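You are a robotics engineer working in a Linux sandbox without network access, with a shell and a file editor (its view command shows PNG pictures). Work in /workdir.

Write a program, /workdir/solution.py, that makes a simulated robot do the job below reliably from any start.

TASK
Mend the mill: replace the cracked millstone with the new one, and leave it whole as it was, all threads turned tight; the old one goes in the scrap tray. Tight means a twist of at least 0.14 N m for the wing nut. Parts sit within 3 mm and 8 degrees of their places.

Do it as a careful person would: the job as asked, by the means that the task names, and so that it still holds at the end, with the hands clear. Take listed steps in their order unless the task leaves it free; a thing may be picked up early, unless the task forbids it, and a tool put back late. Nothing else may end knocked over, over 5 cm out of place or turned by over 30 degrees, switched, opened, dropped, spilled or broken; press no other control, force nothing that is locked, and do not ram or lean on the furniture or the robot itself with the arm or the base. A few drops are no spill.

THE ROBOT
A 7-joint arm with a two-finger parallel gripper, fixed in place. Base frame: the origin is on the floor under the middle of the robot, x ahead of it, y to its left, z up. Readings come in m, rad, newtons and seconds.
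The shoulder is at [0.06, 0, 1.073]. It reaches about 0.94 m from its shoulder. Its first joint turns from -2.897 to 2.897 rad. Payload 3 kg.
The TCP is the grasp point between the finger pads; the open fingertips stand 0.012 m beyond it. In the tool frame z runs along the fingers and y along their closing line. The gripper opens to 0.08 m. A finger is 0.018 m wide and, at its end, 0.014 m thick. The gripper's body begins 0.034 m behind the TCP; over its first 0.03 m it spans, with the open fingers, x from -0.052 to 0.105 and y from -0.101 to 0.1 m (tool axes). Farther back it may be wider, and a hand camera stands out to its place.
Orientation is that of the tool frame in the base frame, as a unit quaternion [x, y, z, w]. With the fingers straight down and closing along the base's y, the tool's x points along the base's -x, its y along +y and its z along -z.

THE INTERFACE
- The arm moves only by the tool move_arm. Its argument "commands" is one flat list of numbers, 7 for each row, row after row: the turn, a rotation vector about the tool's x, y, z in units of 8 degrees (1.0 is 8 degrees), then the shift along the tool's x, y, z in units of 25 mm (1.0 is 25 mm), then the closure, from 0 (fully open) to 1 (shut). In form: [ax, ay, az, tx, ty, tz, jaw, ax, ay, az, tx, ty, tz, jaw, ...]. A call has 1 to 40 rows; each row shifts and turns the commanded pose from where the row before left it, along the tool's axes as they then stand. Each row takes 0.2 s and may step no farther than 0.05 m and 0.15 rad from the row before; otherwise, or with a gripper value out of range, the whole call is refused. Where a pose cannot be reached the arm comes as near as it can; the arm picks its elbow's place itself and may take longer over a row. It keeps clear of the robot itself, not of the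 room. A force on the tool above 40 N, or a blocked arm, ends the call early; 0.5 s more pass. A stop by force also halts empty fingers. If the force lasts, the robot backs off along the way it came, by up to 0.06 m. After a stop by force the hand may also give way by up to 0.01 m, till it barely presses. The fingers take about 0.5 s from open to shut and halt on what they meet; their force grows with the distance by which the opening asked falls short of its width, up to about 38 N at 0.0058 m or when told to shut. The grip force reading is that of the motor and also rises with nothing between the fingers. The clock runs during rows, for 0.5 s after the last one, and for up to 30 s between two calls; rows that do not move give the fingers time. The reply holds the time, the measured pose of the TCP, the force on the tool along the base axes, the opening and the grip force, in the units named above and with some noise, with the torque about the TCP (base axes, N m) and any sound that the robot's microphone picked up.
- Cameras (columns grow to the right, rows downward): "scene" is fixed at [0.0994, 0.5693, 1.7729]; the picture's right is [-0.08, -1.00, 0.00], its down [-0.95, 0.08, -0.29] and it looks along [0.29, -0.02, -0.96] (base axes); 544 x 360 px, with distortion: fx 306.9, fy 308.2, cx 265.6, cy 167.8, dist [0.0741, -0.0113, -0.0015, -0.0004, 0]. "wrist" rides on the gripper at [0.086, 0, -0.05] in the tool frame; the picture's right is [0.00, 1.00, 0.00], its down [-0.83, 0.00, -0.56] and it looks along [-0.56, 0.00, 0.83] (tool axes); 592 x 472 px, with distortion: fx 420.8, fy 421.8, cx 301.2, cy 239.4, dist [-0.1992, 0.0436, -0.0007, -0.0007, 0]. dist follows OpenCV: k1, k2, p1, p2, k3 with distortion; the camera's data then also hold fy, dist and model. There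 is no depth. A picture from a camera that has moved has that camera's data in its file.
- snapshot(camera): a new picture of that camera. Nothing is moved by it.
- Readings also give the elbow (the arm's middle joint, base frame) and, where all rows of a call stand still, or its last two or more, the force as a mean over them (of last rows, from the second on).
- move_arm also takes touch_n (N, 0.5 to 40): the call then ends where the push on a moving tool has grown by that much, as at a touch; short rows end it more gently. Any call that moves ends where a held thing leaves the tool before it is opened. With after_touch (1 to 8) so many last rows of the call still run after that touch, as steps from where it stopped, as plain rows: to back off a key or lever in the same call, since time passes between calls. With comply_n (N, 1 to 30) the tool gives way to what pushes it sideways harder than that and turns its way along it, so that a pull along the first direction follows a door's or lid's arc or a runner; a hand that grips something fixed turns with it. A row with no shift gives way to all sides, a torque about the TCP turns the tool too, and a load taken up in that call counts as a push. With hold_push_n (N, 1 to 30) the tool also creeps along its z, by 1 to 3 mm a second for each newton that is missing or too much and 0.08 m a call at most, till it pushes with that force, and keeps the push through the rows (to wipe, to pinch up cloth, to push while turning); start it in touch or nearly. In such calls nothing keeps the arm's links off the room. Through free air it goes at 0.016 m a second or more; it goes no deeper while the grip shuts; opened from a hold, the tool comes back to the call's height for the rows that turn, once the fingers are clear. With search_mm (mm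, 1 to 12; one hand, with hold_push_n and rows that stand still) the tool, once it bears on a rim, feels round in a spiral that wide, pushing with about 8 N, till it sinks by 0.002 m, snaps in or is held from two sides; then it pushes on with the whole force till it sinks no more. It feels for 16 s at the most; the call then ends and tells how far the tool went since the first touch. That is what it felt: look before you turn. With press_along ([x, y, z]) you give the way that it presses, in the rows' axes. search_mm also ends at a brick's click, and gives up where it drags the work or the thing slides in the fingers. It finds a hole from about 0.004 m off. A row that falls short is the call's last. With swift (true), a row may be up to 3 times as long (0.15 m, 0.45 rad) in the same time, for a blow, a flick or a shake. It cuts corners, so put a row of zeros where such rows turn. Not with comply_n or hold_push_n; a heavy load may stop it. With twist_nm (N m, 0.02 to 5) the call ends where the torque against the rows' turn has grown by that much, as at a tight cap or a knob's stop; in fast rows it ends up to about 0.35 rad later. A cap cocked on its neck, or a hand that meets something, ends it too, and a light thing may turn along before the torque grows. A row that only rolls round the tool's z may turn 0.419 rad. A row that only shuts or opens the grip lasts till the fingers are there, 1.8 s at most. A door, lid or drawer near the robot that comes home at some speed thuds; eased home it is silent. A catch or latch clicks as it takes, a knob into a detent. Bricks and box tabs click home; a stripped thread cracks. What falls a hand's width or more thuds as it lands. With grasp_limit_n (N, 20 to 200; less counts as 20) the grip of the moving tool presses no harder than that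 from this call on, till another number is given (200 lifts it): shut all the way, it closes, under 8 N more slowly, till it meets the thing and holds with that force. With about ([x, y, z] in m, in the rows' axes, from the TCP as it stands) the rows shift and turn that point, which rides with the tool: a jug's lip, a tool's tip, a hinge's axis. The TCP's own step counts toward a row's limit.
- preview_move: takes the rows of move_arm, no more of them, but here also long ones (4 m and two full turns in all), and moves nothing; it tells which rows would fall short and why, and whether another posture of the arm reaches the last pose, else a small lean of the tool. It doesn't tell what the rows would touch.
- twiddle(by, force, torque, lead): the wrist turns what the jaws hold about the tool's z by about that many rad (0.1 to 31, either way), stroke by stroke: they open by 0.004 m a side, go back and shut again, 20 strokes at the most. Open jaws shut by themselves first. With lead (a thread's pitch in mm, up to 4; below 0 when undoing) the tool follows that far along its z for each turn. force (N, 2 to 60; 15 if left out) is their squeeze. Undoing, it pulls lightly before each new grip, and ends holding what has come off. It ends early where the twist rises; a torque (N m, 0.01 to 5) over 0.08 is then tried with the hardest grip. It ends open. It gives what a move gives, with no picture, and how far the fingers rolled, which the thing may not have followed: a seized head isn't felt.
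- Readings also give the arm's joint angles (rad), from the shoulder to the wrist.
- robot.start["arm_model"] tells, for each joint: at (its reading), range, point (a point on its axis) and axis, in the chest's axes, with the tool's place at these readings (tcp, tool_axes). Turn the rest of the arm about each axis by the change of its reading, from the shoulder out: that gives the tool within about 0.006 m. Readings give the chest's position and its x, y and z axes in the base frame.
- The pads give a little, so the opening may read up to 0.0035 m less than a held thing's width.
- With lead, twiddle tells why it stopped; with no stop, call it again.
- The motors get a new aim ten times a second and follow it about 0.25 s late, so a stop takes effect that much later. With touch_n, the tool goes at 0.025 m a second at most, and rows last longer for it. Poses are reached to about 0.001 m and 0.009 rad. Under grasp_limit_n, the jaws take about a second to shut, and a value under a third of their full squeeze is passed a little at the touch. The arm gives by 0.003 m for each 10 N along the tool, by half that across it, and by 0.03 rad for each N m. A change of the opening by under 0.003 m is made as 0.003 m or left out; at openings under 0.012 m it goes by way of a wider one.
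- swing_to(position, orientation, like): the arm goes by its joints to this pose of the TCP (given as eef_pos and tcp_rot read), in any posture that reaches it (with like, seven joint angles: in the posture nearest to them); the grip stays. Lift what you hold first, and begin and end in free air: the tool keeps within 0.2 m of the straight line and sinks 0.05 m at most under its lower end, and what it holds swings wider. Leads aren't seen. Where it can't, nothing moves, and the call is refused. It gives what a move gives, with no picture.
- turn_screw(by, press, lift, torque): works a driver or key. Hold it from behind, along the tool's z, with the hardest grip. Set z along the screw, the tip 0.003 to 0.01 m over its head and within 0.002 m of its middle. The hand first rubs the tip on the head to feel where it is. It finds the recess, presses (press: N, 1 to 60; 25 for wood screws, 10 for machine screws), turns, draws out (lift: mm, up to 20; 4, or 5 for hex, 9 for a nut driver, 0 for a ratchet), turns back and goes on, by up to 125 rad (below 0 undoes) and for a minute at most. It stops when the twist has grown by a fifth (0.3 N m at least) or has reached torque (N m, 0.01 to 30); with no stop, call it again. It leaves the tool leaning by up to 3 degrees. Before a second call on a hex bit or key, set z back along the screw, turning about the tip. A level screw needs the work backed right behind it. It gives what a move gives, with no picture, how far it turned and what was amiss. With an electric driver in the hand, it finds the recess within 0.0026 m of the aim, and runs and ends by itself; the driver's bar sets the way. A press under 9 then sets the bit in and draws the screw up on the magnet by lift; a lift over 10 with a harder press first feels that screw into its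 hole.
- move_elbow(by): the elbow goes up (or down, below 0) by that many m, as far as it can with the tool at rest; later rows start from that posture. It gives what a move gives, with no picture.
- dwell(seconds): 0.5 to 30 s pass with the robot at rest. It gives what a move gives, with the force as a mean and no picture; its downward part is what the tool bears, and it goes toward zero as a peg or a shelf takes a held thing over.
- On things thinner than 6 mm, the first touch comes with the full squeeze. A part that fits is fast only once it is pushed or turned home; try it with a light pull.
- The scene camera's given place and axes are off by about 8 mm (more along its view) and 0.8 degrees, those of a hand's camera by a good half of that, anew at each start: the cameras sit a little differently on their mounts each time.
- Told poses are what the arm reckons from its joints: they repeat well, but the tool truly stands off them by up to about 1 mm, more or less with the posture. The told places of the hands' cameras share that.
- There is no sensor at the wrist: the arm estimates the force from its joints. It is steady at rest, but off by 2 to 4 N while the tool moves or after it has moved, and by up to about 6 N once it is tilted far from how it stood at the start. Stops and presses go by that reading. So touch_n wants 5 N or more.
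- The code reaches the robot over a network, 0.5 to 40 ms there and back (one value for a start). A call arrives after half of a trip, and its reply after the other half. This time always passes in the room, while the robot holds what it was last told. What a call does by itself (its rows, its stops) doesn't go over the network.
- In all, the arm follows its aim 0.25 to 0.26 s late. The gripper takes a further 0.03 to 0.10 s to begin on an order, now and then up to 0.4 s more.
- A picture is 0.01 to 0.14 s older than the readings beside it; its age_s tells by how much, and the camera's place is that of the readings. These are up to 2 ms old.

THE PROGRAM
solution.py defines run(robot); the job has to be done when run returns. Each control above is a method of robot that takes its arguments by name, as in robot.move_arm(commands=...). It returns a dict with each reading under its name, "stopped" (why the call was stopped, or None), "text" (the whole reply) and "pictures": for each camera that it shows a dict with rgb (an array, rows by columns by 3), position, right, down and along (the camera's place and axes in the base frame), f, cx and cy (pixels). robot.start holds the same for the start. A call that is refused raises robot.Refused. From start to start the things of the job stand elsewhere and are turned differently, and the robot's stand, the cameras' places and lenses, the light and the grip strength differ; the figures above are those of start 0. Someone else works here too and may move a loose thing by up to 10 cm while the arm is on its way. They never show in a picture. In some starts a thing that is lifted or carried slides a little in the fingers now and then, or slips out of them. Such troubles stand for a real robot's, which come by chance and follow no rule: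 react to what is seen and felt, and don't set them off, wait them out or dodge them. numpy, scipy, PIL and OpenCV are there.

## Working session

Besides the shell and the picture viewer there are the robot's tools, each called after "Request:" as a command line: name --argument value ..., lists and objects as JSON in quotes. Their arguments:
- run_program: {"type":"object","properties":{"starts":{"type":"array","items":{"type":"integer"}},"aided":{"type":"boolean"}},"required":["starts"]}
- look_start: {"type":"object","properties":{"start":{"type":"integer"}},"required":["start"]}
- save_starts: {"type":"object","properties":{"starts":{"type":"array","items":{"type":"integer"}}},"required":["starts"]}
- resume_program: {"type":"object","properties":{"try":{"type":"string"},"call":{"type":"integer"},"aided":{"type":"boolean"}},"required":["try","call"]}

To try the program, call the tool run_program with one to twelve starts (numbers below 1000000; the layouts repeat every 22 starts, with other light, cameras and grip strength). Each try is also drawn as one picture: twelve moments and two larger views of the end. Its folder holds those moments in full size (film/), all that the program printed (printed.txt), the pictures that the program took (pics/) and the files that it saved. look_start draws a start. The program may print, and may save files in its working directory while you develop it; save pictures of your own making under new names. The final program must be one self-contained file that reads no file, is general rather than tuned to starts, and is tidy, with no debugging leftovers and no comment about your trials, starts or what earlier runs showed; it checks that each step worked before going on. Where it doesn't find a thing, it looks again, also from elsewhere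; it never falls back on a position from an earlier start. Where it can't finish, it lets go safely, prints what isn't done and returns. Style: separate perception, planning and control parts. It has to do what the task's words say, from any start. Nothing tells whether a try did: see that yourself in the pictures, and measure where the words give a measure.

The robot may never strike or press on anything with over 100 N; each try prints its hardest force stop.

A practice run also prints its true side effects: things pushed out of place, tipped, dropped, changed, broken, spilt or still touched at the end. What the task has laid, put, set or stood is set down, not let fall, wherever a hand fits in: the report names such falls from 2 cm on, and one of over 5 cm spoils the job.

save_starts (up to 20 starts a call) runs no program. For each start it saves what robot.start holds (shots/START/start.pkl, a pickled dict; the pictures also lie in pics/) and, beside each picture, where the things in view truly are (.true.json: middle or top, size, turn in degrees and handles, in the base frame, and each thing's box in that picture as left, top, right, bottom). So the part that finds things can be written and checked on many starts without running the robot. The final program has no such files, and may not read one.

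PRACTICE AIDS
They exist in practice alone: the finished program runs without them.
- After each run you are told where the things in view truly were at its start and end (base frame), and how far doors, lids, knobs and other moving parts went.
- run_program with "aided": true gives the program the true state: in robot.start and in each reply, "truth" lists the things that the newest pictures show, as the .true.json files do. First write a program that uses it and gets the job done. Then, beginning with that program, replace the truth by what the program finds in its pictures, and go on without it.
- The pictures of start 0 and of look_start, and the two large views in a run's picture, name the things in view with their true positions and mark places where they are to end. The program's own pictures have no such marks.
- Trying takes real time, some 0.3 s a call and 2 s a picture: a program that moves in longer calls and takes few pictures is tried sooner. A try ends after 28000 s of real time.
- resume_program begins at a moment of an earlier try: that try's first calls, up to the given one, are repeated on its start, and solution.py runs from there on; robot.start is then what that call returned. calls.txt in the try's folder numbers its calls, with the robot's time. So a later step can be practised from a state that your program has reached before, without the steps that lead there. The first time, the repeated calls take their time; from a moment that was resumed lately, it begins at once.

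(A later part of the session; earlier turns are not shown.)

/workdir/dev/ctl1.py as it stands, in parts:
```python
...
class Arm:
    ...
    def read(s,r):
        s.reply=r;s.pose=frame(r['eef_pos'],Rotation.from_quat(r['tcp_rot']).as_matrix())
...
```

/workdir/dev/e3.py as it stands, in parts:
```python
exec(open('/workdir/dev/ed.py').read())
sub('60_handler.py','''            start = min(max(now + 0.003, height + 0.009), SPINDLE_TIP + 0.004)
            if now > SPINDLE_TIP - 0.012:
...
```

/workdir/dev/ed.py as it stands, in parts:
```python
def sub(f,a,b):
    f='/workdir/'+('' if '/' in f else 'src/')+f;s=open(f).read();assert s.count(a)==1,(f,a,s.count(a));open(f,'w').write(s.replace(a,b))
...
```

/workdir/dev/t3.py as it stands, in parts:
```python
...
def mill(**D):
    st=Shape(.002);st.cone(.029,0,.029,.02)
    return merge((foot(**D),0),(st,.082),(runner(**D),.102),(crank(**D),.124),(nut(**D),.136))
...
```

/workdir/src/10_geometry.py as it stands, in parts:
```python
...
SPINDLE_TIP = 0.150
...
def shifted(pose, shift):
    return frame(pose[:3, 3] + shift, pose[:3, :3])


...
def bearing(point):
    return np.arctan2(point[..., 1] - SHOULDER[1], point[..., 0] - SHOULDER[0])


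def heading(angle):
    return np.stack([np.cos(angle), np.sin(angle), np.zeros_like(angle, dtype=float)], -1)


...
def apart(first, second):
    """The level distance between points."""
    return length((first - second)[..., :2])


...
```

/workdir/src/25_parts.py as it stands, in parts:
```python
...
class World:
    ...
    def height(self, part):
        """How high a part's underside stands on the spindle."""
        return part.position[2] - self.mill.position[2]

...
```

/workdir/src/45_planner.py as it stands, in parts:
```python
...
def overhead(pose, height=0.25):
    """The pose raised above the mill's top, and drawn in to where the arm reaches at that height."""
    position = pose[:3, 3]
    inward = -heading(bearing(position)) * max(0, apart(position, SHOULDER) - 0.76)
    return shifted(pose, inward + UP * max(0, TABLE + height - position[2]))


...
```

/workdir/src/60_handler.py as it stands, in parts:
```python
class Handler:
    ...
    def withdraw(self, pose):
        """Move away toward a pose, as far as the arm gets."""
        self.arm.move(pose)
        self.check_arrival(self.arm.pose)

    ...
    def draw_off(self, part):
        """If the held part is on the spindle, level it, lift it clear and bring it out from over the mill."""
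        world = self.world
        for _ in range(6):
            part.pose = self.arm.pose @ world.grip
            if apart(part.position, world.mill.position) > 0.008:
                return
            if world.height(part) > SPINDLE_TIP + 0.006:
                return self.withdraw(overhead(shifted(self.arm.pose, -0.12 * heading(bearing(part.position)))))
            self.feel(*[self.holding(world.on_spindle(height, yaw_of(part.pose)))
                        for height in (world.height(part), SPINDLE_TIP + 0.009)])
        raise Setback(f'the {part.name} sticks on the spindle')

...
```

```bash
cd /workdir && cat dev/shim.py dev/drop1.py dev/dv.py dev/resume.py dev/ed.py dev/build.sh; ls runs | tail -30
```

```text
# ================= dev shim
import pickle, time, builtins, traceback
_log = open('log.txt', 'w')
def L(*a):
    print(*a, file=_log); _log.flush()
def mm(v): return '[' + ' '.join('%.1f' % x for x in np.ravel(v) * 1000) + ']'
def dg(v): return '[' + ' '.join('%.1f' % x for x in np.degrees(np.ravel(v))) + ']'
_print = builtins.print
def print(*a, **k):
    _print(*a, **k)
    if 'file' not in k: _print('#####', *a, file=_log)
class Spy:
    def __init__(s, robot):
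        s.r = robot; s.start = robot.start; s.Refused = robot.Refused; s.n = 0; s.calls = 0; s.truth = None; s.t = 0; s.job = None
    def __getattr__(s, name):
        f = getattr(s.r, name)
        def call(**k):
            try: r = f(**k)
            except s.Refused as e:
                L('   refused', name, e, np.round(k.get('like', []), 2)); raise
            s.calls += 1
            if name == 'snapshot':
                d = dict(r['pictures'][k['camera']]); s.truth = d['truth'] = r.get('truth'); d['gap'] = s.job.handler.arm.gap
                d['corr'] = s.job.eyes.mount.correction; d['told'] = s.job.eyes.mount.told; d['chroma'] = s.job.eyes.table_chroma
                w = s.job.world; d['world'] = {t.name: (t.pose, t.seen) for t in (w.mill, w.tray, w.leaflet, *w.parts)}; d['held'] = w.held and w.held.name; d['grip'] = w.grip
                d['rgb'] = cv2.imencode('.png', d['rgb'])[1]
                pickle.dump(d, open('%03d.pkl' % s.n, 'wb')); L('c%d pic %03d' % (s.calls, s.n)); s.n += 1
            else:
                s.t = r['time_s']; o = {a: b for a, b in k.items() if a not in ('commands', 'position', 'orientation', 'like')}
                L('c%d t%.1f %s%s%s p%s g%.1f F%s Mz%.2f %s %s %s' % (s.calls, s.t, name[:5], len(k.get('commands', [])) // 7 or '', o or '', mm(r['eef_pos']), r['finger_gap'] * 1e3,
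                  np.round(r['wrist_force']).astype(int).tolist(), r['moment'][2], np.round(r['joint angles'], 2).tolist() if name == 'swing_to' else 'q3 %.2f q7 %.2f' % (r['joint angles'][2], r['joint angles'][6]), r['stopped'] or '', r.get('heard') or ''))
            return r
        return call
_NAMES = {'mill': 'seed mill foot', 'new stone': 'new millstone', 'cracked stone': 'cracked millstone', 'runner': 'runner stone', 'crank': 'mill crank', 'wing nut': 'wing nut', 'scrap tray': 'scrap tray'}
_MID = {'mill': [0, 0, .075], 'new stone': [0, 0, .01], 'cracked stone': [0, 0, .01], 'runner': [0, 0, .014], 'crank': [.0415, 0, .024], 'wing nut': [0, 0, .0122], 'scrap tray': [0, 0, .004]}
_run = run
RESUME = None
def EXPERIMENT(job): pass
def run(robot):
    spy = Spy(robot)
    if RESUME:
        spy.start = dict(spy.start); spy.start['pictures'] = {c: robot.snapshot(camera=c)['pictures'][c] for c in ('wrist', 'scene')}
    acc = Eyes.accept
    def accept(self, thing, seen):
        ok = acc(self, thing, seen); tr = ''
        for x in (spy.truth or []):
            if x['name'] == _NAMES.get(thing.name):
                c = x.get('centre', x.get('top')); tr = 'ERR %s yaw %s truetilt %s' % (mm(carry(seen.pose, _MID[thing.name]) - c), dg(wrap(yaw_of(seen.pose) - rad(x['yaw']), thing.symmetry)), x.get('tilt'))
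        g = ''
        if thing is self.world.held:
            e = pose_error(invert(spy.job.handler.arm.pose) @ seen.pose, invert(spy.job.handler.grasp.tool)); g = 'slip %s %s' % (mm(e[:3]), dg(e[3:]))
        L('      SEE %s q%.2f %s yaw%s tilt%s %s %s %s' % (thing.name, seen.quality, mm(seen.pose[:3, 3]), dg(yaw_of(seen.pose)), dg(tilt_of(seen.pose)), tr, g, '' if ok else 'REJECTED'))
        return ok
    Eyes.accept = accept
    att = Job.attempt
    def attempt(self, name, step):
        L('=====', name); return att(self, name, step)
    Job.attempt = attempt
    ini = Job.__init__
    def init(self, r):
        spy.job = self; ini(self, r)
    Job.__init__ = init
    if RESUME:
        stp = Job.steps
        def steps(self):
            import base64, zlib
            d = pickle.loads(zlib.decompress(base64.b64decode(RESUME))); w = self.world
            self.eyes.mount.told = d['told']; self.eyes.mount.correction = d['corr']; self.eyes.table_chroma = d['chroma']
            for t in (w.mill, w.tray, w.leaflet, *w.parts):
                t.pose, t.seen = d['world'][t.name]
                if t.name in d['lost']: t.seen = False
            g = self.planner.ground = Ground([], []); g.room = d['room']
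            self.handler.arm.opening = min(OPEN, self.handler.arm.gap)
            return EXPERIMENT(self) or stp(self)[d['step']:]
        Job.steps = steps
    try:
        _run(spy)
    except Exception:
        L(traceback.format_exc()); raise

# ---- experiment: drop each part as it leaves the mill, look, go on
class Next(Exception): pass
_wd = Handler.withdraw
def _withdraw(self, pose):
    part = self.world.held
    if not part: return _wd(self, pose)
    arm = self.arm; rng = np.random.default_rng(int(abs(arm.pose[0, 3] * 1e6)) + SEED)
    rows = np.array(arm._rows(arm.aim, pose, 0.025, 0.12)); k = rng.integers(0, len(rows))
    rows[k:, 6] = 0; arm.opening = OPEN
    arm._read(arm.robot.move_arm(commands=rows.ravel().tolist()), pose); arm.robot.dwell(seconds=4)
    self.world.held = None; part.seen = False; part.pose = frame([0, 0, 0]); mill = self.world.mill; out = '?'
    for n, lookout in enumerate(self.planner.lookouts(mill.position)[:3]):
        self.travel(lookout); self.look()
        for x in arm.robot.truth:
            if x['name'] == _NAMES[part.name]: out = '%s tilt %s' % (np.round(carry(invert(mill.pose), x['centre']) * 1e3), x.get('tilt'))
    print('DROP', part.name, 'row', k, 'pics', arm.robot.n - 3, out)
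    raise Next
Handler.withdraw = _withdraw
_att = Job.attempt
def _attempt(self, name, step):
    try: return _att(self, name, step)
    except Next: return True
Job.attempt = _attempt
_steps = Job.steps
Job.steps = lambda self: _steps(self)[:5]
SEED = 1
import pickle,glob,sys,time,os
_src=''.join(open(f).read() for f in sorted(glob.glob('/workdir/src/*.py')))
exec(compile(_src,'src','exec'))
np.set_printoptions(precision=4,suppress=True,linewidth=170)
def truth(d,name):
    t=d['truth']
    if isinstance(t,dict):t=t['things']
    for x in t:
        if x['name']==name and 'centre' in x:return x
def mount_of(s):
    st=pickle.load(open(f'/workdir/shots/{s}/start.pkl','rb'));p=st['pictures']['wrist']
    tool=frame(st['eef_pos'],Rotation.from_quat(st['tcp_rot']).as_matrix())
    m=Mount(invert(tool)@camera_pose(p));m.chroma=commonest_chroma(p['rgb']);return m
def load(f,m):
    d=pickle.load(open(f,'rb'));v=View(d,m,m.chroma,d['gap']);v.d=d;v.name=f[-28:];return v
def overlay(v,bodies,scale=2,crop=None,gam=0.8,text=''):
    im=(255*(v.d['rgb'][:,:,::-1]/255.)**gam).astype(np.uint8)
    P=[]
    for i,(sh,T) in enumerate(bodies):
        m=v.edges(sh,T,bodies[i+1:]);P.append(v.project(carry(T,m[:,:3])))
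    x0=y0=0;sx=scale
    if crop:
        A=np.vstack(P) if sum(map(len,P)) else np.array([[0,0],[592,472.]]);c=(A.max(0)+A.min(0))/2;h=max((A.max(0)-A.min(0)).max()/2+12,20);sx=crop/2/h;x0,y0=c-h
        im=cv2.warpAffine(im,np.array([[sx,0,-sx*x0],[0,sx,-sx*y0]]),(crop,crop),flags=cv2.INTER_CUBIC)
    else:im=cv2.warpAffine(im,np.array([[sx,0,0],[0,sx,0.]]),(int(592*sx),int(472*sx)),flags=cv2.INTER_CUBIC)
    for k,p in enumerate(P):
        for x,y in p:cv2.circle(im,(int((x-x0)*sx*8),int((y-y0)*sx*8)),10,[(255,0,255),(0,255,0),(255,0,0),(0,0,255)][k%4],-1,cv2.LINE_AA,3)
    cv2.putText(im,getattr(v,'name','')+' '+text,(3,14),0,0.45,(0,255,255),1)
    return im
def sheet(ims,cols,out='/workdir/dev/a.png'):
    ims=list(ims)
    while len(ims)%cols:ims.append(np.zeros_like(ims[0]))
    cv2.imwrite(out,np.vstack([np.hstack(ims[i:i+cols]) for i in range(0,len(ims),cols)]))
def fitdims(make,dims,obs,free=None,spread=[.01]*3+[.1]*3,reaches=(6,5,4,3,3,2,2,2),sig=0.003,mounts=()):
    """obs: list of [views, pose, others(, spread)]; joint GN on dims + poses"""
    dims=dict(dims);free=free or list(dims);nd=len(free);d0=np.array([dims[k] for k in free]);g=[o[1] for o in obs]
    for reach in reaches:
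        sh=make(**dims);N=nd+6*len(obs)+6*len(mounts);H=np.zeros((N,N));b=np.zeros(N)
        H[:nd,:nd]=np.eye(nd)/sig**2;b[:nd]=(d0-[dims[k] for k in free])/sig**2
        for j,mm in enumerate(mounts):
            ms=nd+6*len(obs)+6*j+np.arange(6);pr=1/np.square([.005]*3+[.01]*3);H[ms,ms]+=pr;b[ms]-=pr*pose_error(mm.correction,np.eye(4))
        alts=[make(**{**dims,k:dims[k]+2e-6}) for k in free]
        for i,o in enumerate(obs):
            sl=np.r_[np.arange(nd),nd+6*i+np.arange(6)];pr=1/np.square(o[3] if len(o)>3 else spread)
            H[sl[nd:],sl[nd:]]+=pr;b[sl[nd:]]-=pr*pose_error(o[1],g[i])
            for v in o[0]:
                T=o[1];pts,off,slo,st=match_edges(v,sh,T,reach,o[2]);eye=carry(invert(T),v.eye)
                if len(pts)==0:continue
                loc=carry(invert(T),pts);J=[]
                from scipy.spatial import cKDTree
                for al in alts:
                    E=al.edges(eye)[:,:3];dd,ix=cKDTree(E).query(loc);dv=(E[ix]-loc)/2e-6;dv[dd>2e-5]=0
                    J.append((dv@T[:3,:3].T*slo).sum(1))
                J=J+[slo,np.cross(pts-T[:3,3],slo)];s2=sl
                if v.mount in mounts:
                    ax=v.told[:3,:3];J+=[-slo@ax,-np.cross(pts-v.eye,slo)@ax];s2=np.r_[sl,nd+6*len(obs)+6*list(mounts).index(v.mount)+np.arange(6)]
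                J=np.column_stack(J);W=J.T*edge_weights(off,st,reach)*2/reach**2
                H[np.ix_(s2,s2)]+=W@J;b[s2]+=W@off
        x=np.linalg.solve(H,b)
        for k,dx in zip(free,x):dims[k]+=dx
        for i,o in enumerate(obs):o[1]=nudged(o[1],x[nd+6*i:nd+6*i+6])
        for j,mm in enumerate(mounts):mm.correction=nudged(mm.correction,x[nd+6*len(obs)+6*j:][:6])
    sd=np.sqrt(np.diag(np.linalg.inv(H)))
    print(' '.join(f'{k}={dims[k]:.5f}({sd[i]*1e3:.2f})' for i,k in enumerate(free)))
    return dims
import json
def tr(s,name):
    fs=glob.glob(f'/workdir/shots/{s}/pics/*.true.json')+glob.glob(f'/workdir/shots/{(s+22)%44}/pics/*.true.json')
    for f in fs:
        for x in json.load(open(f))['things']:
            if x['name']==name:x.setdefault('centre',x.get('top'));return x
    return dict(centre=[0,0,0],yaw=0)
def pic(f):
    """a picture logged by the shim, with its world"""
    d=pickle.load(open(f,'rb'));d['rgb']=cv2.imdecode(d['rgb'],1);m=Mount(d['told']);m.correction=d['corr']
    d['chroma']=commonest_chroma(d['rgb']) if d['chroma'] is None else d['chroma'];v=View(d,m,d['chroma'],d['gap']);v.d=d;v.name=f[-22:]
    w=World()
    for t in (w.mill,w.tray,w.leaflet,*w.parts):
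        t.pose,t.seen=d['world'][t.name]
        if t.name==d['held']:w.held=t
    w.grip=d['grip'];v.world=w;return v
def eyes_of(v):
    e=Eyes.__new__(Eyes);e.world=v.world;e.mount=v.mount;e.table_chroma=v.d['chroma'];return e
def start_of(s):return pickle.load(open(f'/workdir/shots/{s}/start.pkl','rb'))
# usage: resume.py run_folder pic step [lost names...]  -> appends the state to solution.py
exec(open('/workdir/dev/dv.py').read())
import base64,zlib
r='/workdir/runs/'+sys.argv[1];v=pic(r+'/%03d.pkl'%int(sys.argv[2]));d=v.d
vs=[pic(r+'/%03d.pkl'%i) for i in range(3)]
for x in vs:x.mount=v.mount
w=pic(r+'/008.pkl').world;w.tray.seen=w.new.seen=w.leaflet.seen=False
st=dict(told=d['told'],corr=d['corr'],chroma=d['chroma'],world=d['world'],room=Ground(vs,w.bodies()).room,step=int(sys.argv[3]),lost=sys.argv[4:])
open('/workdir/solution.py','a').write('\nRESUME = %r\n'%base64.b64encode(zlib.compress(pickle.dumps(st))))
def sub(f,a,b):
    f='/workdir/'+('' if '/' in f else 'src/')+f;s=open(f).read();assert s.count(a)==1,(f,a,s.count(a));open(f,'w').write(s.replace(a,b))
def between(f,a,b,new):
    f='/workdir/'+('' if '/' in f else 'src/')+f;s=open(f).read();i=s.index(a);j=s.index(b,i+1) if b else len(s);open(f,'w').write(s[:i]+new+s[j:])
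cd /workdir; cat src/*.py > solution.py; [ "$1" = final ] || cat dev/shim.py >> solution.py; python -m pyflakes solution.py 2>/dev/null; python -c "import ast;ast.parse(open('solution.py').read())"; wc -l solution.py
025_start0
026_start0
027_start1
027_start2
027_start3
027_start4
027_start5
027_start6
028_start5
029_start2
029_start4
029_start5
029_start6
030_start10
030_start14
030_start15
030_start4
030_start7
030_start8
031_start15
032_start0
032_start1
032_start11
032_start12
032_start13
032_start16
032_start17
032_start18
032_start3
032_start9
```

```bash
cd /workdir && python - <<'E'
exec(open('dev/ed.py').read())
sub('60_handler.py','''        """If the held part is on the spindle, level it, lift it clear and bring it out from over the mill."""
        world = self.world
        for _ in range(6):
            part.pose = self.arm.pose @ world.grip
            if apart(part.position, world.mill.position) > 0.008:
                return
            if world.height(part) > SPINDLE_TIP + 0.006:
                return self.withdraw(overhead(shifted(self.arm.pose, -0.12 * heading(bearing(part.position)))))
''','''        """If the held part is on the spindle, level it and lift it clear."""
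        world = self.world
        for _ in range(6):
            part.pose = self.arm.pose @ world.grip
            if apart(part.position, world.mill.position) > 0.008 or world.height(part) > SPINDLE_TIP + 0.006:
                return
''')
E
bash dev/build.sh
```

```text
1711 solution.py
```

Request:
run_program --starts '[23,25,26,31,33,34]' --aided true

```text
start 23: the program ran to its end; ended at 725 s after 599 calls; force stops 0; side effects: none; picture: runs/033_start23/film.png
truly, at the start (base frame, m): seed mill foot middle [0.588, 0.545, 0.815], turned -70.0 degrees; new millstone middle [0.417, 0.471, 0.75], turned 19.0 degrees; runner stone middle [0.588, 0.545, 0.856], turned -70.0 degrees; mill crank middle [0.603, 0.506, 0.887], turned -70.0 degrees; wing nut middle [0.588, 0.545, 0.888], turned -70.0 degrees; cracked millstone middle [0.588, 0.545, 0.832], turned -70.0 degrees; scrap tray top [0.785, 0.375, 0.744], turned -45.0 degrees
truly, at the end (base frame, m): seed mill foot middle [0.588, 0.546, 0.815], turned -70.0 degrees; new millstone middle [0.589, 0.545, 0.832], turned 170.0 degrees; runner stone middle [0.588, 0.547, 0.856], turned -69.0 degrees; mill crank middle [0.6, 0.506, 0.887], turned -74.0 degrees; wing nut middle [0.588, 0.546, 0.888], turned 2.0 degrees; cracked millstone middle [0.785, 0.378, 0.754], turned 63.0 degrees; scrap tray top [0.785, 0.375, 0.744], turned -45.0 degrees
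The mill is mended.

start 25: the program ran to its end; ended at 874 s after 701 calls; force stops 0; side effects: none; picture: runs/033_start25/film.png
truly, at the start (base frame, m): seed mill foot middle [0.5, 0.505, 0.815], turned 19.0 degrees; new millstone middle [0.226, 0.505, 0.75], turned -65.0 degrees; runner stone middle [0.5, 0.505, 0.856], turned 19.0 degrees; mill crank middle [0.54, 0.518, 0.887], turned 19.0 degrees; wing nut middle [0.5, 0.505, 0.888], turned 19.0 degrees; cracked millstone middle [0.5, 0.505, 0.832], turned 19.0 degrees; scrap tray top [0.679, 0.34, 0.744], turned -45.0 degrees
truly, at the end (base frame, m): seed mill foot middle [0.5, 0.505, 0.815], turned 19.0 degrees; new millstone middle [0.5, 0.506, 0.832], turned 79.0 degrees; runner stone middle [0.499, 0.505, 0.856], turned 20.0 degrees; mill crank middle [0.54, 0.516, 0.887], turned 14.0 degrees; wing nut middle [0.5, 0.505, 0.888], turned -175.0 degrees; cracked millstone middle [0.679, 0.34, 0.754], turned -174.0 degrees; scrap tray top [0.679, 0.34, 0.744], turned -45.0 degrees
take off the runner: the runner slipped out of the fingers
fit the crank: the crank did not go down the spindle
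fit the crank: the crank slipped out of the fingers
fit the crank: the crank slipped out of the fingers
The mill is mended.

start 26: the program ran to its end; ended at 754 s after 617 calls; force stops 0; side effects: none; picture: runs/033_start26/film.png
truly, at the start (base frame, m): seed mill foot middle [0.454, 0.696, 0.815], turned -26.0 degrees; new millstone middle [0.52, 0.505, 0.75], turned -23.0 degrees; runner stone middle [0.454, 0.696, 0.856], turned -26.0 degrees; mill crank middle [0.491, 0.678, 0.887], turned -26.0 degrees; wing nut middle [0.454, 0.696, 0.888], turned -26.0 degrees; cracked millstone middle [0.454, 0.696, 0.832], turned -26.0 degrees; scrap tray top [0.749, 0.34, 0.744], turned -45.0 degrees
truly, at the end (base frame, m): seed mill foot middle [0.455, 0.698, 0.815], turned -26.0 degrees; new millstone middle [0.455, 0.698, 0.832], turned -27.0 degrees; runner stone middle [0.454, 0.698, 0.856], turned -24.0 degrees; mill crank middle [0.491, 0.679, 0.887], turned -28.0 degrees; wing nut middle [0.455, 0.698, 0.888], turned 19.0 degrees; cracked millstone middle [0.75, 0.341, 0.754], turned 68.0 degrees; scrap tray top [0.75, 0.34, 0.744], turned -45.0 degrees
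fit the new stone: the new stone slipped out of the fingers
The mill is mended.

start 31: the program ran to its end; ended at 722 s after 602 calls; force stops 0; side effects: none; picture: runs/033_start31/film.png
truly, at the start (base frame, m): seed mill foot middle [0.577, -0.018, 0.815], turned -51.0 degrees; new millstone middle [0.742, 0.202, 0.75], turned 59.0 degrees; runner stone middle [0.577, -0.018, 0.856], turned -51.0 degrees; mill crank middle [0.604, -0.051, 0.887], turned -51.0 degrees; wing nut middle [0.577, -0.018, 0.888], turned -51.0 degrees; cracked millstone middle [0.577, -0.018, 0.832], turned -51.0 degrees; scrap tray top [0.77, -0.24, 0.744], turned -90.0 degrees
truly, at the end (base frame, m): seed mill foot middle [0.576, -0.018, 0.815], turned -51.0 degrees; new millstone middle [0.576, -0.019, 0.832], turned 9.0 degrees; runner stone middle [0.575, -0.018, 0.856], turned -51.0 degrees; mill crank middle [0.599, -0.052, 0.887], turned -56.0 degrees; wing nut middle [0.576, -0.018, 0.888], turned 135.0 degrees; cracked millstone middle [0.771, -0.241, 0.754], turned -65.0 degrees; scrap tray top [0.77, -0.24, 0.744], turned -90.0 degrees
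The mill is mended.

start 33: the program ran to its end; ended at 699 s after 587 calls; force stops 0; side effects: none; picture: runs/033_start33/film.png
truly, at the start (base frame, m): seed mill foot middle [0.548, -0.055, 0.815], turned -85.0 degrees; new millstone middle [0.647, 0.105, 0.75], turned -176.0 degrees; runner stone middle [0.548, -0.055, 0.856], turned -85.0 degrees; mill crank middle [0.552, -0.097, 0.887], turned -85.0 degrees; wing nut middle [0.548, -0.055, 0.888], turned -85.0 degrees; cracked millstone middle [0.548, -0.055, 0.832], turned -85.0 degrees; scrap tray top [0.67, -0.34, 0.744], turned -90.0 degrees
truly, at the end (base frame, m): seed mill foot middle [0.548, -0.055, 0.815], turned -85.0 degrees; new millstone middle [0.549, -0.055, 0.832], turned 94.0 degrees; runner stone middle [0.548, -0.054, 0.856], turned -83.0 degrees; mill crank middle [0.55, -0.096, 0.887], turned -88.0 degrees; wing nut middle [0.548, -0.055, 0.888], turned -49.0 degrees; cracked millstone middle [0.67, -0.341, 0.754], turned 33.0 degrees; scrap tray top [0.67, -0.34, 0.744], turned -90.0 degrees
The mill is mended.

start 34: the program ran to its end; ended at 758 s after 610 calls; force stops 0; side effects: none; picture: runs/033_start34/film.png
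truly, at the start (base frame, m): seed mill foot middle [0.624, -0.007, 0.815], turned -73.0 degrees; new millstone middle [0.58, 0.202, 0.75], turned 64.0 degrees; runner stone middle [0.624, -0.007, 0.856], turned -73.0 degrees; mill crank middle [0.637, -0.047, 0.887], turned -73.0 degrees; wing nut middle [0.624, -0.007, 0.888], turned -73.0 degrees; cracked millstone middle [0.624, -0.007, 0.832], turned -73.0 degrees; scrap tray top [0.67, -0.24, 0.744], turned -90.0 degrees
truly, at the end (base frame, m): seed mill foot middle [0.622, -0.008, 0.815], turned -73.0 degrees; new millstone middle [0.621, -0.007, 0.832], turned -14.0 degrees; runner stone middle [0.621, -0.007, 0.856], turned -132.0 degrees; mill crank middle [0.628, -0.048, 0.887], turned -81.0 degrees; wing nut middle [0.622, -0.008, 0.888], turned -28.0 degrees; cracked millstone middle [0.671, -0.24, 0.754], turned 57.0 degrees; scrap tray top [0.67, -0.24, 0.744], turned -90.0 degrees
put the cracked stone in the scrap tray: the cracked stone slipped out of the fingers
fit the runner: the runner is not where it was
The mill is mended.
```

```bash
cd /workdir && for r in 23 25 26 31 33 34; do echo == $r; awk '/===== fit the runner/,0' runs/033_start$r/log.txt | grep -E "SEE (crank|runner|wing)|#####|=====" | cut -c1-190; done; cat dev/tw.py
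```

```text
== 23
===== fit the runner
      SEE runner q0.96 [461.8 318.1 739.9] yaw[-76.4] tilt[0.2] ERR [-0.3 0.1 -0.1] yaw [0.6] truetilt 0  
      SEE runner q0.67 [462.0 318.3 740.1] yaw[-76.3] tilt[0.2] ERR [-0.1 0.3 0.1] yaw [0.7] truetilt 0  
      SEE runner q0.68 [589.1 545.2 914.0] yaw[-70.0] tilt[0.5] ERR [0.2 0.3 0.0] yaw [-0.0] truetilt 0 slip [0.7 -0.1 -0.1] [-0.0 -0.1 -0.1] 
      SEE runner q0.71 [588.1 546.4 842.1] yaw[-70.1] tilt[0.8] ERR [-0.1 0.4 0.1] yaw [-0.1] truetilt 0 slip [1.1 -0.2 0.3] [-0.1 0.7 0.1] 
      SEE runner q0.93 [587.9 545.7 841.0] yaw[-70.2] tilt[0.0] ERR [-0.1 -0.3 -1.0] yaw [-0.2] truetilt 0  
===== fit the crank
      SEE crank q0.89 [288.1 612.6 739.3] yaw[-12.5] tilt[0.4] ERR [-0.4 -0.5 -0.6] yaw [0.5] truetilt 0  
      SEE crank q0.79 [288.2 612.8 739.4] yaw[-12.4] tilt[0.4] ERR [-0.2 -0.2 -0.8] yaw [0.6] truetilt 0  
      SEE crank q0.89 [587.8 544.8 915.3] yaw[-70.4] tilt[1.5] ERR [-0.9 -0.5 -0.7] yaw [-0.4] truetilt 1 slip [-0.3 -0.1 0.4] [-1.6 -0.0 0.1] 
      SEE runner q0.86 [587.3 546.2 842.2] yaw[-70.0] tilt[0.2] ERR [-0.6 0.2 0.2] yaw [-0.0] truetilt 0  
      SEE crank q0.92 [586.9 545.6 863.7] yaw[-70.3] tilt[0.9] ERR [-1.0 0.1 -1.0] yaw [-0.3] truetilt 1 slip [-0.2 -0.4 -1.0] [-1.6 1.1 0.1] 
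      SEE crank q0.77 [587.6 546.4 864.9] yaw[-62.2] tilt[12.4] ERR [-0.6 -0.2 -3.5] yaw [0.8] truetilt 10  
===== screw the wing nut tight
      SEE wing nut q0.85 [605.9 282.4 739.6] yaw[-35.7] tilt[0.1] ERR [-0.1 0.4 -0.2] yaw [0.3] truetilt 0  
      SEE wing nut q0.79 [605.6 282.3 739.4] yaw[-35.7] tilt[0.2] ERR [-0.3 0.2 -0.4] yaw [0.3] truetilt 0  
      SEE wing nut q0.85 [587.7 546.4 913.3] yaw[3.8] tilt[0.1] ERR [-0.3 0.4 -0.5] yaw [0.8] truetilt 0 slip [-0.2 -0.5 0.7] [-0.0 0.2 0.2] 
      SEE wing nut q0.84 [587.9 545.8 883.0] yaw[3.0] tilt[0.4] ERR [-0.0 0.7 -0.8] yaw [0.0] truetilt 0 slip [0.1 -0.5 1.1] [0.3 -0.1 0.9] 
      SEE wing nut q0.93 [587.9 546.2 874.8] yaw[1.6] tilt[0.1] ERR [-0.1 0.2 -1.0] yaw [-0.4] truetilt 0  
===== draw the hand back
##### The mill is mended.
== 25
===== fit the runner
      SEE runner q0.95 [354.8 353.8 740.1] yaw[-96.3] tilt[0.0] ERR [-0.2 0.8 0.1] yaw [-0.3] truetilt 0  
      SEE runner q0.72 [354.7 353.7 740.1] yaw[-96.6] tilt[0.1] ERR [-0.3 0.7 0.1] yaw [-0.6] truetilt 0  
      SEE runner q0.69 [499.8 508.4 914.0] yaw[15.7] tilt[0.3] ERR [-0.2 0.4 -0.0] yaw [-0.3] truetilt 0 slip [2.1 -0.1 1.9] [-2.0 0.4 2.1] 
      SEE runner q0.72 [499.3 504.9 842.3] yaw[19.2] tilt[0.9] ERR [-0.6 -0.3 0.3] yaw [0.2] truetilt 0 slip [2.4 -0.3 2.0] [-1.7 1.0 2.1] 
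      SEE runner q0.94 [499.2 504.8 841.4] yaw[19.0] tilt[0.0] ERR [-0.8 -0.2 -0.6] yaw [0.0] truetilt 0  
===== fit the crank
      SEE crank q0.88 [293.9 622.6 739.9] yaw[41.8] tilt[0.4] ERR [-0.0 0.1 -0.0] yaw [-0.2] truetilt 0  
      SEE crank q0.80 [294.0 622.5 740.1] yaw[41.6] tilt[0.3] ERR [0.1 -0.1 0.1] yaw [-0.4] truetilt 0  
      SEE crank q0.85 [499.8 505.6 915.5] yaw[19.3] tilt[0.4] ERR [0.2 0.2 -0.8] yaw [0.3] truetilt 0 slip [0.3 0.4 0.4] [-0.3 0.1 0.2] 
      SEE runner q0.85 [499.8 505.5 843.0] yaw[19.1] tilt[0.1] ERR [-0.2 0.4 1.0] yaw [0.1] truetilt 0  
      SEE crank q0.82 [499.5 505.7 869.6] yaw[19.0] tilt[3.9] ERR [-1.1 0.2 -0.1] yaw [-0.0] truetilt 4 slip [1.3 0.0 -2.9] [1.1 3.5 -0.2] 
      SEE crank q0.80 [498.9 506.4 870.2] yaw[18.6] tilt[2.8] ERR [-0.7 -0.0 0.2] yaw [-0.4] truetilt 3 slip [1.1 0.3 -5.4] [1.2 6.2 0.3] 
      SEE crank q0.79 [500.0 505.1 869.5] yaw[19.1] tilt[3.1] ERR [-0.5 -0.2 0.3] yaw [0.1] truetilt 3 slip [1.2 -0.1 -7.5] [0.3 8.8 0.4] 
      SEE crank q0.83 [499.9 505.9 870.0] yaw[18.9] tilt[2.0] ERR [-0.1 -0.4 0.6] yaw [-0.1] truetilt 2 slip [1.3 -0.2 -9.7] [0.5 10.7 0.4] 
##### fit the crank: the crank did not go down the spindle
##### fit the crank: the crank slipped out of the fingers
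      SEE crank q0.92 [216.8 629.8 738.9] yaw[25.4] tilt[0.6] ERR [-1.9 0.4 -0.8] yaw [0.4] truetilt 0  
      SEE crank q0.86 [218.1 630.1 739.4] yaw[25.3] tilt[0.7] ERR [-0.4 0.6 -0.3] yaw [0.3] truetilt 0  
      SEE crank q0.78 [218.1 630.0 739.9] yaw[25.1] tilt[0.4] ERR [-0.3 0.4 0.1] yaw [0.1] truetilt 0  
##### fit the crank: the crank slipped out of the fingers
      SEE crank q0.87 [181.3 628.8 754.5] yaw[21.6] tilt[91.7] ERR [-1.3 0.8 2.8] yaw [-0.4] truetilt 91  
      SEE crank q0.85 [181.0 629.4 754.0] yaw[20.9] tilt[94.7] ERR [-1.7 0.9 1.7] yaw [-1.1] truetilt 91  
      SEE crank q0.88 [303.7 362.4 819.0] yaw[64.6] tilt[5.6] ERR [-1.5 -1.4 -2.6] yaw [0.6] truetilt 6 slip [-3.1 0.7 -0.8] [-4.1 4.3 3.2] 
      SEE crank q0.97 [304.6 363.4 740.0] yaw[63.5] tilt[0.1] ERR [-0.8 0.5 0.1] yaw [0.5] truetilt 0  
      SEE crank q0.86 [304.8 363.8 740.1] yaw[63.5] tilt[0.3] ERR [-0.6 0.8 0.2] yaw [0.5] truetilt 0  
      SEE crank q0.85 [304.7 363.4 739.4] yaw[63.3] tilt[0.1] ERR [-0.7 0.4 -0.6] yaw [0.3] truetilt 0  
      SEE crank q0.88 [499.8 505.9 917.2] yaw[18.6] tilt[0.5] ERR [0.1 -0.1 0.3] yaw [-0.4] truetilt 0 slip [-0.4 0.0 -1.3] [-0.6 0.3 0.1] 
      SEE runner q0.82 [499.7 504.9 844.0] yaw[19.0] tilt[0.1] ERR [-0.3 -0.1 2.0] yaw [0.0] truetilt 0  
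      SEE crank q0.87 [499.5 504.5 864.0] yaw[19.2] tilt[0.2] ERR [-0.4 0.2 0.0] yaw [0.2] truetilt 0 slip [-0.5 0.3 -1.6] [-0.5 0.3 0.1] 
      SEE crank q0.80 [498.8 505.7 866.2] yaw[24.1] tilt[12.3] ERR [0.6 1.1 -2.2] yaw [0.1] truetilt 11  
===== screw the wing nut tight
      SEE wing nut q0.90 [499.0 317.9 739.8] yaw[152.4] tilt[0.1] ERR [-1.0 -0.1 0.0] yaw [-0.6] truetilt 0  
      SEE wing nut q0.88 [499.2 317.6 739.8] yaw[152.7] tilt[0.3] ERR [-0.7 -0.5 0.0] yaw [-0.3] truetilt 0  
      SEE wing nut q0.89 [498.5 505.9 913.6] yaw[179.1] tilt[0.2] ERR [-0.5 0.9 -0.2] yaw [0.1] truetilt 0 slip [-0.6 -0.4 0.6] [0.2 -0.5 7.8] 
      SEE wing nut q0.82 [499.6 505.6 883.7] yaw[-175.1] tilt[0.4] ERR [-0.4 0.5 -0.1] yaw [-0.1] truetilt 0 slip [0.1 -0.5 0.5] [0.5 -0.7 10.2] 
      SEE wing nut q0.89 [498.4 504.5 875.0] yaw[-175.8] tilt[0.1] ERR [-1.6 -0.5 -0.8] yaw [-0.8] truetilt 0  
===== draw the hand back
##### The mill is mended.
== 26
===== fit the runner
      SEE runner q0.97 [209.2 462.5 740.1] yaw[-12.9] tilt[0.1] ERR [1.2 1.5 0.1] yaw [0.1] truetilt 0  
      SEE runner q0.74 [209.0 462.2 740.4] yaw[-13.1] tilt[0.1] ERR [1.1 1.2 0.4] yaw [-0.1] truetilt 0  
      SEE runner q0.69 [455.1 698.3 913.5] yaw[-26.3] tilt[0.1] ERR [1.0 0.3 0.5] yaw [-0.3] truetilt 0 slip [0.6 -0.4 0.8] [0.2 0.6 0.0] 
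      SEE runner q0.70 [455.2 698.3 843.9] yaw[-26.4] tilt[0.6] ERR [1.1 0.2 1.9] yaw [-0.4] truetilt 0 slip [2.0 -0.4 0.1] [0.3 0.9 0.4] 
      SEE runner q0.89 [455.0 698.3 842.9] yaw[-26.0] tilt[0.1] ERR [1.0 0.3 0.9] yaw [-0.0] truetilt 0  
===== fit the crank
      SEE crank q0.82 [218.1 630.3 740.4] yaw[25.2] tilt[0.2] ERR [0.6 1.0 0.6] yaw [0.2] truetilt 0  
      SEE crank q0.69 [218.0 629.9 739.9] yaw[25.2] tilt[0.1] ERR [0.6 0.5 -0.1] yaw [0.2] truetilt 0  
      SEE crank q0.87 [454.8 697.7 915.2] yaw[-25.9] tilt[0.8] ERR [1.3 0.3 -0.3] yaw [0.1] truetilt 0 slip [0.2 0.6 0.7] [-0.1 0.1 0.5] 
      SEE runner q0.71 [454.9 698.0 842.6] yaw[-26.0] tilt[0.1] ERR [0.9 -0.0 0.6] yaw [0.0] truetilt 0  
      SEE crank q0.91 [454.8 698.0 864.2] yaw[-26.5] tilt[0.4] ERR [0.7 -0.5 0.5] yaw [-0.5] truetilt 0 slip [0.2 0.6 0.9] [0.0 -0.4 0.9] 
      SEE crank q0.78 [454.0 698.1 865.9] yaw[-16.5] tilt[9.0] ERR [0.8 0.0 -0.8] yaw [0.5] truetilt 7  
===== screw the wing nut tight
      SEE wing nut q0.88 [354.3 534.6 740.0] yaw[-3.0] tilt[0.1] ERR [1.3 0.6 0.2] yaw [-0.0] truetilt 0  
      SEE wing nut q0.84 [354.6 534.5 739.9] yaw[-3.6] tilt[0.2] ERR [1.6 0.5 0.1] yaw [-0.6] truetilt 0  
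      SEE wing nut q0.84 [454.1 697.6 913.6] yaw[18.2] tilt[0.4] ERR [1.2 0.6 -0.2] yaw [-0.8] truetilt 0 slip [-0.1 -0.0 0.6] [-0.2 -0.1 0.3] 
      SEE wing nut q0.85 [455.1 697.8 884.2] yaw[19.7] tilt[0.8] ERR [1.2 0.6 0.4] yaw [-0.3] truetilt 0 slip [0.0 -0.1 0.2] [0.6 -0.0 -1.2] 
      SEE wing nut q0.87 [455.5 698.6 875.7] yaw[18.9] tilt[0.0] ERR [0.5 0.6 -0.1] yaw [-0.1] truetilt 0  
===== draw the hand back
##### The mill is mended.
== 31
===== fit the runner
      SEE runner q0.87 [462.1 -150.1 739.6] yaw[-38.7] tilt[0.1] ERR [0.1 -0.1 -0.4] yaw [0.3] truetilt 0  
      SEE runner q0.75 [461.8 -150.3 739.7] yaw[-38.9] tilt[0.1] ERR [-0.2 -0.2 -0.3] yaw [0.1] truetilt 0  
      SEE runner q0.75 [576.3 -17.5 913.6] yaw[-50.6] tilt[0.5] ERR [-0.6 -0.6 -0.4] yaw [-0.6] truetilt 0 slip [-0.2 -0.2 0.5] [0.0 0.2 0.4] 
      SEE runner q0.78 [575.9 -18.8 841.7] yaw[-50.6] tilt[1.1] ERR [-0.4 0.1 -0.3] yaw [0.4] truetilt 0 slip [0.2 -0.2 0.7] [-0.4 1.0 -0.4] 
      SEE runner q0.84 [575.7 -19.0 841.9] yaw[-50.6] tilt[0.0] ERR [-0.3 -0.0 -0.1] yaw [0.4] truetilt 0  
===== fit the crank
      SEE crank q0.86 [541.9 220.4 739.6] yaw[-21.0] tilt[0.3] ERR [-0.5 -0.6 -0.2] yaw [-0.0] truetilt 0  
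      SEE crank q0.68 [541.8 220.6 738.9] yaw[-21.0] tilt[0.1] ERR [-0.5 -0.3 -1.1] yaw [0.0] truetilt 0  
      SEE crank q0.84 [575.5 -19.3 915.5] yaw[-50.7] tilt[1.0] ERR [-0.8 -0.4 -0.9] yaw [0.3] truetilt 1 slip [0.1 -0.7 0.1] [0.9 0.2 0.2] 
      SEE runner q0.73 [575.6 -19.3 841.6] yaw[-50.4] tilt[0.1] ERR [-0.4 -0.3 -0.4] yaw [0.6] truetilt 0  
      SEE crank q0.83 [576.0 -19.1 863.2] yaw[-50.9] tilt[0.2] ERR [-0.8 -0.4 -1.0] yaw [0.1] truetilt 0 slip [0.3 -0.6 -0.3] [1.0 0.3 0.3] 
      SEE crank q0.78 [575.4 -17.7 866.8] yaw[-45.5] tilt[12.4] ERR [-0.6 -0.3 -1.7] yaw [0.5] truetilt 11  
===== screw the wing nut tight
      SEE wing nut q0.86 [569.5 -258.4 739.4] yaw[-90.2] tilt[0.3] ERR [-0.4 -0.4 -0.4] yaw [-0.2] truetilt 0  
      SEE wing nut q0.79 [569.7 -258.2 739.0] yaw[-90.3] tilt[0.3] ERR [-0.2 -0.2 -0.8] yaw [-0.3] truetilt 0  
      SEE wing nut q0.77 [575.7 -19.2 914.5] yaw[-44.2] tilt[0.5] ERR [-0.3 -0.3 -1.3] yaw [-0.2] truetilt 0 slip [-0.5 0.0 -0.2] [0.2 -0.6 -0.1] 
      SEE wing nut q0.89 [576.3 -18.5 883.2] yaw[-43.7] tilt[0.6] ERR [0.3 -0.6 -0.6] yaw [0.3] truetilt 0 slip [-0.1 0.0 -0.4] [0.4 -1.2 -0.6] 
      SEE wing nut q0.82 [575.0 -18.0 875.1] yaw[-45.5] tilt[0.0] ERR [-1.0 -0.0 -0.7] yaw [-0.5] truetilt 0  
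===== draw the hand back
##### The mill is mended.
== 33
===== fit the runner
      SEE runner q0.96 [498.7 174.6 739.5] yaw[-56.4] tilt[0.2] ERR [0.6 -0.3 -0.5] yaw [-0.4] truetilt 0  
      SEE runner q0.60 [498.3 174.5 739.4] yaw[-56.4] tilt[0.2] ERR [0.3 -0.4 -0.6] yaw [-0.4] truetilt 0  
      SEE runner q0.60 [548.3 -55.6 914.4] yaw[-85.6] tilt[0.3] ERR [-0.8 -0.5 -0.6] yaw [-0.6] truetilt 0 slip [0.8 0.5 0.2] [-0.1 0.1 0.3] 
      SEE runner q0.61 [548.1 -54.7 841.5] yaw[-85.2] tilt[0.5] ERR [0.1 -0.6 -0.5] yaw [-0.2] truetilt 0 slip [1.1 0.2 0.4] [-0.2 0.6 0.2] 
      SEE runner q0.95 [548.2 -54.2 841.9] yaw[-85.1] tilt[0.0] ERR [0.2 -0.2 -0.1] yaw [-0.1] truetilt 0  
===== fit the crank
      SEE crank q0.88 [694.7 -91.1 739.2] yaw[-52.7] tilt[0.3] ERR [-0.2 -0.1 -0.7] yaw [-0.7] truetilt 0  
      SEE crank q0.71 [694.5 -91.3 739.2] yaw[-53.0] tilt[0.2] ERR [-0.6 -0.4 -0.7] yaw [-1.0] truetilt 0  
      SEE crank q0.89 [548.3 -54.9 915.3] yaw[-84.9] tilt[0.7] ERR [0.0 -0.5 -1.1] yaw [-0.9] truetilt 0 slip [0.4 -0.6 0.5] [0.1 0.5 -0.0] 
      SEE runner q0.80 [548.3 -54.6 841.8] yaw[-85.0] tilt[0.1] ERR [0.3 -0.6 -0.2] yaw [-0.0] truetilt 0  
      SEE crank q0.87 [548.5 -55.3 862.8] yaw[-84.9] tilt[0.4] ERR [0.1 -0.8 -1.4] yaw [0.1] truetilt 0 slip [0.1 -0.6 0.7] [0.1 0.4 0.0] 
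      SEE crank q0.82 [548.6 -53.8 866.8] yaw[-78.4] tilt[13.1] ERR [-0.6 -0.8 -2.2] yaw [0.6] truetilt 11  
===== screw the wing nut tight
      SEE wing nut q0.85 [497.9 -294.0 739.4] yaw[-98.5] tilt[0.1] ERR [-0.0 -0.0 -0.4] yaw [0.5] truetilt 0  
      SEE wing nut q0.77 [498.0 -294.1 738.9] yaw[-98.8] tilt[0.1] ERR [0.0 -0.1 -0.9] yaw [0.2] truetilt 0  
      SEE wing nut q0.83 [548.1 -53.9 913.5] yaw[-48.9] tilt[0.3] ERR [0.2 0.0 -0.3] yaw [-0.9] truetilt 0 slip [-1.1 0.1 0.4] [-0.1 -0.4 0.7] 
      SEE wing nut q0.91 [549.1 -55.0 883.0] yaw[-48.6] tilt[0.5] ERR [0.0 -0.1 -0.8] yaw [-0.6] truetilt 0 slip [-0.7 0.0 0.4] [0.3 -0.9 0.3] 
      SEE wing nut q0.85 [548.5 -54.5 875.2] yaw[-49.9] tilt[0.1] ERR [0.5 0.5 -0.6] yaw [-0.9] truetilt 0  
===== draw the hand back
##### The mill is mended.
== 34
===== fit the runner
      SEE runner q0.87 [426.3 244.8 739.7] yaw[-37.7] tilt[0.1] ERR [-0.8 -0.2 -0.3] yaw [0.3] truetilt 0  
      SEE runner q0.02 [430.3 246.6 739.8] yaw[-46.0] tilt[0.1] ERR [23.3 54.6 -0.2] yaw [-10.0] truetilt 0  REJECTED
##### fit the runner: the runner is not where it was
      SEE runner q0.94 [405.8 191.3 740.7] yaw[24.0] tilt[0.1] ERR [-1.2 -0.7 0.7] yaw [0.0] truetilt 0  
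      SEE runner q0.78 [406.3 191.8 740.0] yaw[24.5] tilt[0.2] ERR [-0.7 -0.1 0.0] yaw [0.5] truetilt 0  
      SEE runner q0.68 [406.6 191.8 739.9] yaw[24.7] tilt[0.2] ERR [-0.4 -0.2 -0.1] yaw [0.7] truetilt 0  
      SEE runner q0.69 [622.4 -8.0 914.1] yaw[-72.5] tilt[0.8] ERR [-0.6 -0.8 0.1] yaw [0.5] truetilt 0 slip [0.1 0.2 -0.1] [-0.6 -0.9 -0.3] 
      SEE runner q0.69 [621.4 -8.4 841.8] yaw[-73.0] tilt[0.3] ERR [-0.6 -0.4 -0.2] yaw [0.0] truetilt 0 slip [0.0 0.5 0.1] [-0.5 -0.3 -0.3] 
      SEE runner q0.82 [620.9 -8.6 842.7] yaw[-73.1] tilt[0.0] ERR [-1.1 -0.6 0.7] yaw [-0.1] truetilt 0  
===== fit the crank
      SEE crank q0.85 [684.6 184.6 739.1] yaw[-22.6] tilt[0.1] ERR [-0.1 -0.3 -0.9] yaw [0.4] truetilt 0  
      SEE crank q0.82 [684.6 184.7 739.1] yaw[-22.9] tilt[0.3] ERR [-0.2 -0.4 -0.8] yaw [0.1] truetilt 0  
      SEE crank q0.87 [620.7 -9.0 914.9] yaw[-73.3] tilt[0.6] ERR [-1.3 -1.0 -1.5] yaw [-0.3] truetilt 0 slip [-0.2 -0.8 0.5] [-0.1 0.4 0.3] 
      SEE runner q0.82 [621.3 -8.2 841.7] yaw[-73.1] tilt[0.2] ERR [-0.7 -0.2 -0.3] yaw [-0.1] truetilt 0  
      SEE crank q0.85 [622.0 -8.5 864.1] yaw[-73.1] tilt[1.6] ERR [-0.7 -0.7 -1.0] yaw [-0.1] truetilt 1 slip [-0.2 -0.4 -1.5] [-0.1 2.1 0.1] 
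      SEE crank q0.81 [621.9 -6.8 865.6] yaw[-66.4] tilt[12.7] ERR [-0.5 -1.0 -3.0] yaw [0.6] truetilt 11  
===== screw the wing nut tight
      SEE wing nut q0.89 [499.3 -187.5 739.6] yaw[-55.9] tilt[0.3] ERR [-0.6 -0.5 -0.2] yaw [0.1] truetilt 0  
      SEE wing nut q0.86 [499.4 -187.4 739.0] yaw[-56.2] tilt[0.4] ERR [-0.5 -0.4 -0.8] yaw [-0.2] truetilt 0  
      SEE wing nut q0.75 [620.7 -8.1 914.6] yaw[-32.7] tilt[0.9] ERR [-1.2 -0.3 -1.2] yaw [0.3] truetilt 1 slip [-0.9 0.5 -0.4] [0.1 -0.7 -10.1] 
      SEE wing nut q0.76 [621.9 -8.2 883.0] yaw[-27.4] tilt[0.4] ERR [-1.1 -0.2 -0.8] yaw [-0.4] truetilt 0 slip [0.4 0.9 -0.3] [-0.0 -1.0 -25.5] 
      SEE wing nut q0.85 [620.8 -8.1 875.4] yaw[-28.1] tilt[0.0] ERR [-1.2 -0.1 -0.4] yaw [-0.1] truetilt 0  
===== draw the hand back
##### The mill is mended.
import re,sys,glob,numpy as np
for f in sorted(sum([glob.glob('/workdir/runs/%s*/log.txt'%a) for a in sys.argv[1:]],[])):
    t=open(f).read()
    if '===== screw' not in t: continue
    t=t.split('===== screw')[1].split('===== draw')[0]
    R=[(float(a),float(b),float(z)) for z,a,b in re.findall(r'move_1 p\[\S+ \S+ (\S+)\] g(1\d\.\d) F.*? Mz(\S+)',t)]
    if len(R)<30: continue
    R=np.array(R);m=np.median(R[:,1]);d=R[:,1]-m
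    print(f[14:-8],len(R),'med %.2f'%m,'free max %.2f min %.2f'%(d[:-8].max(),d[:-8].min()),'last',np.round(d[-7:],2),'gaps',R[-7:,0])
```

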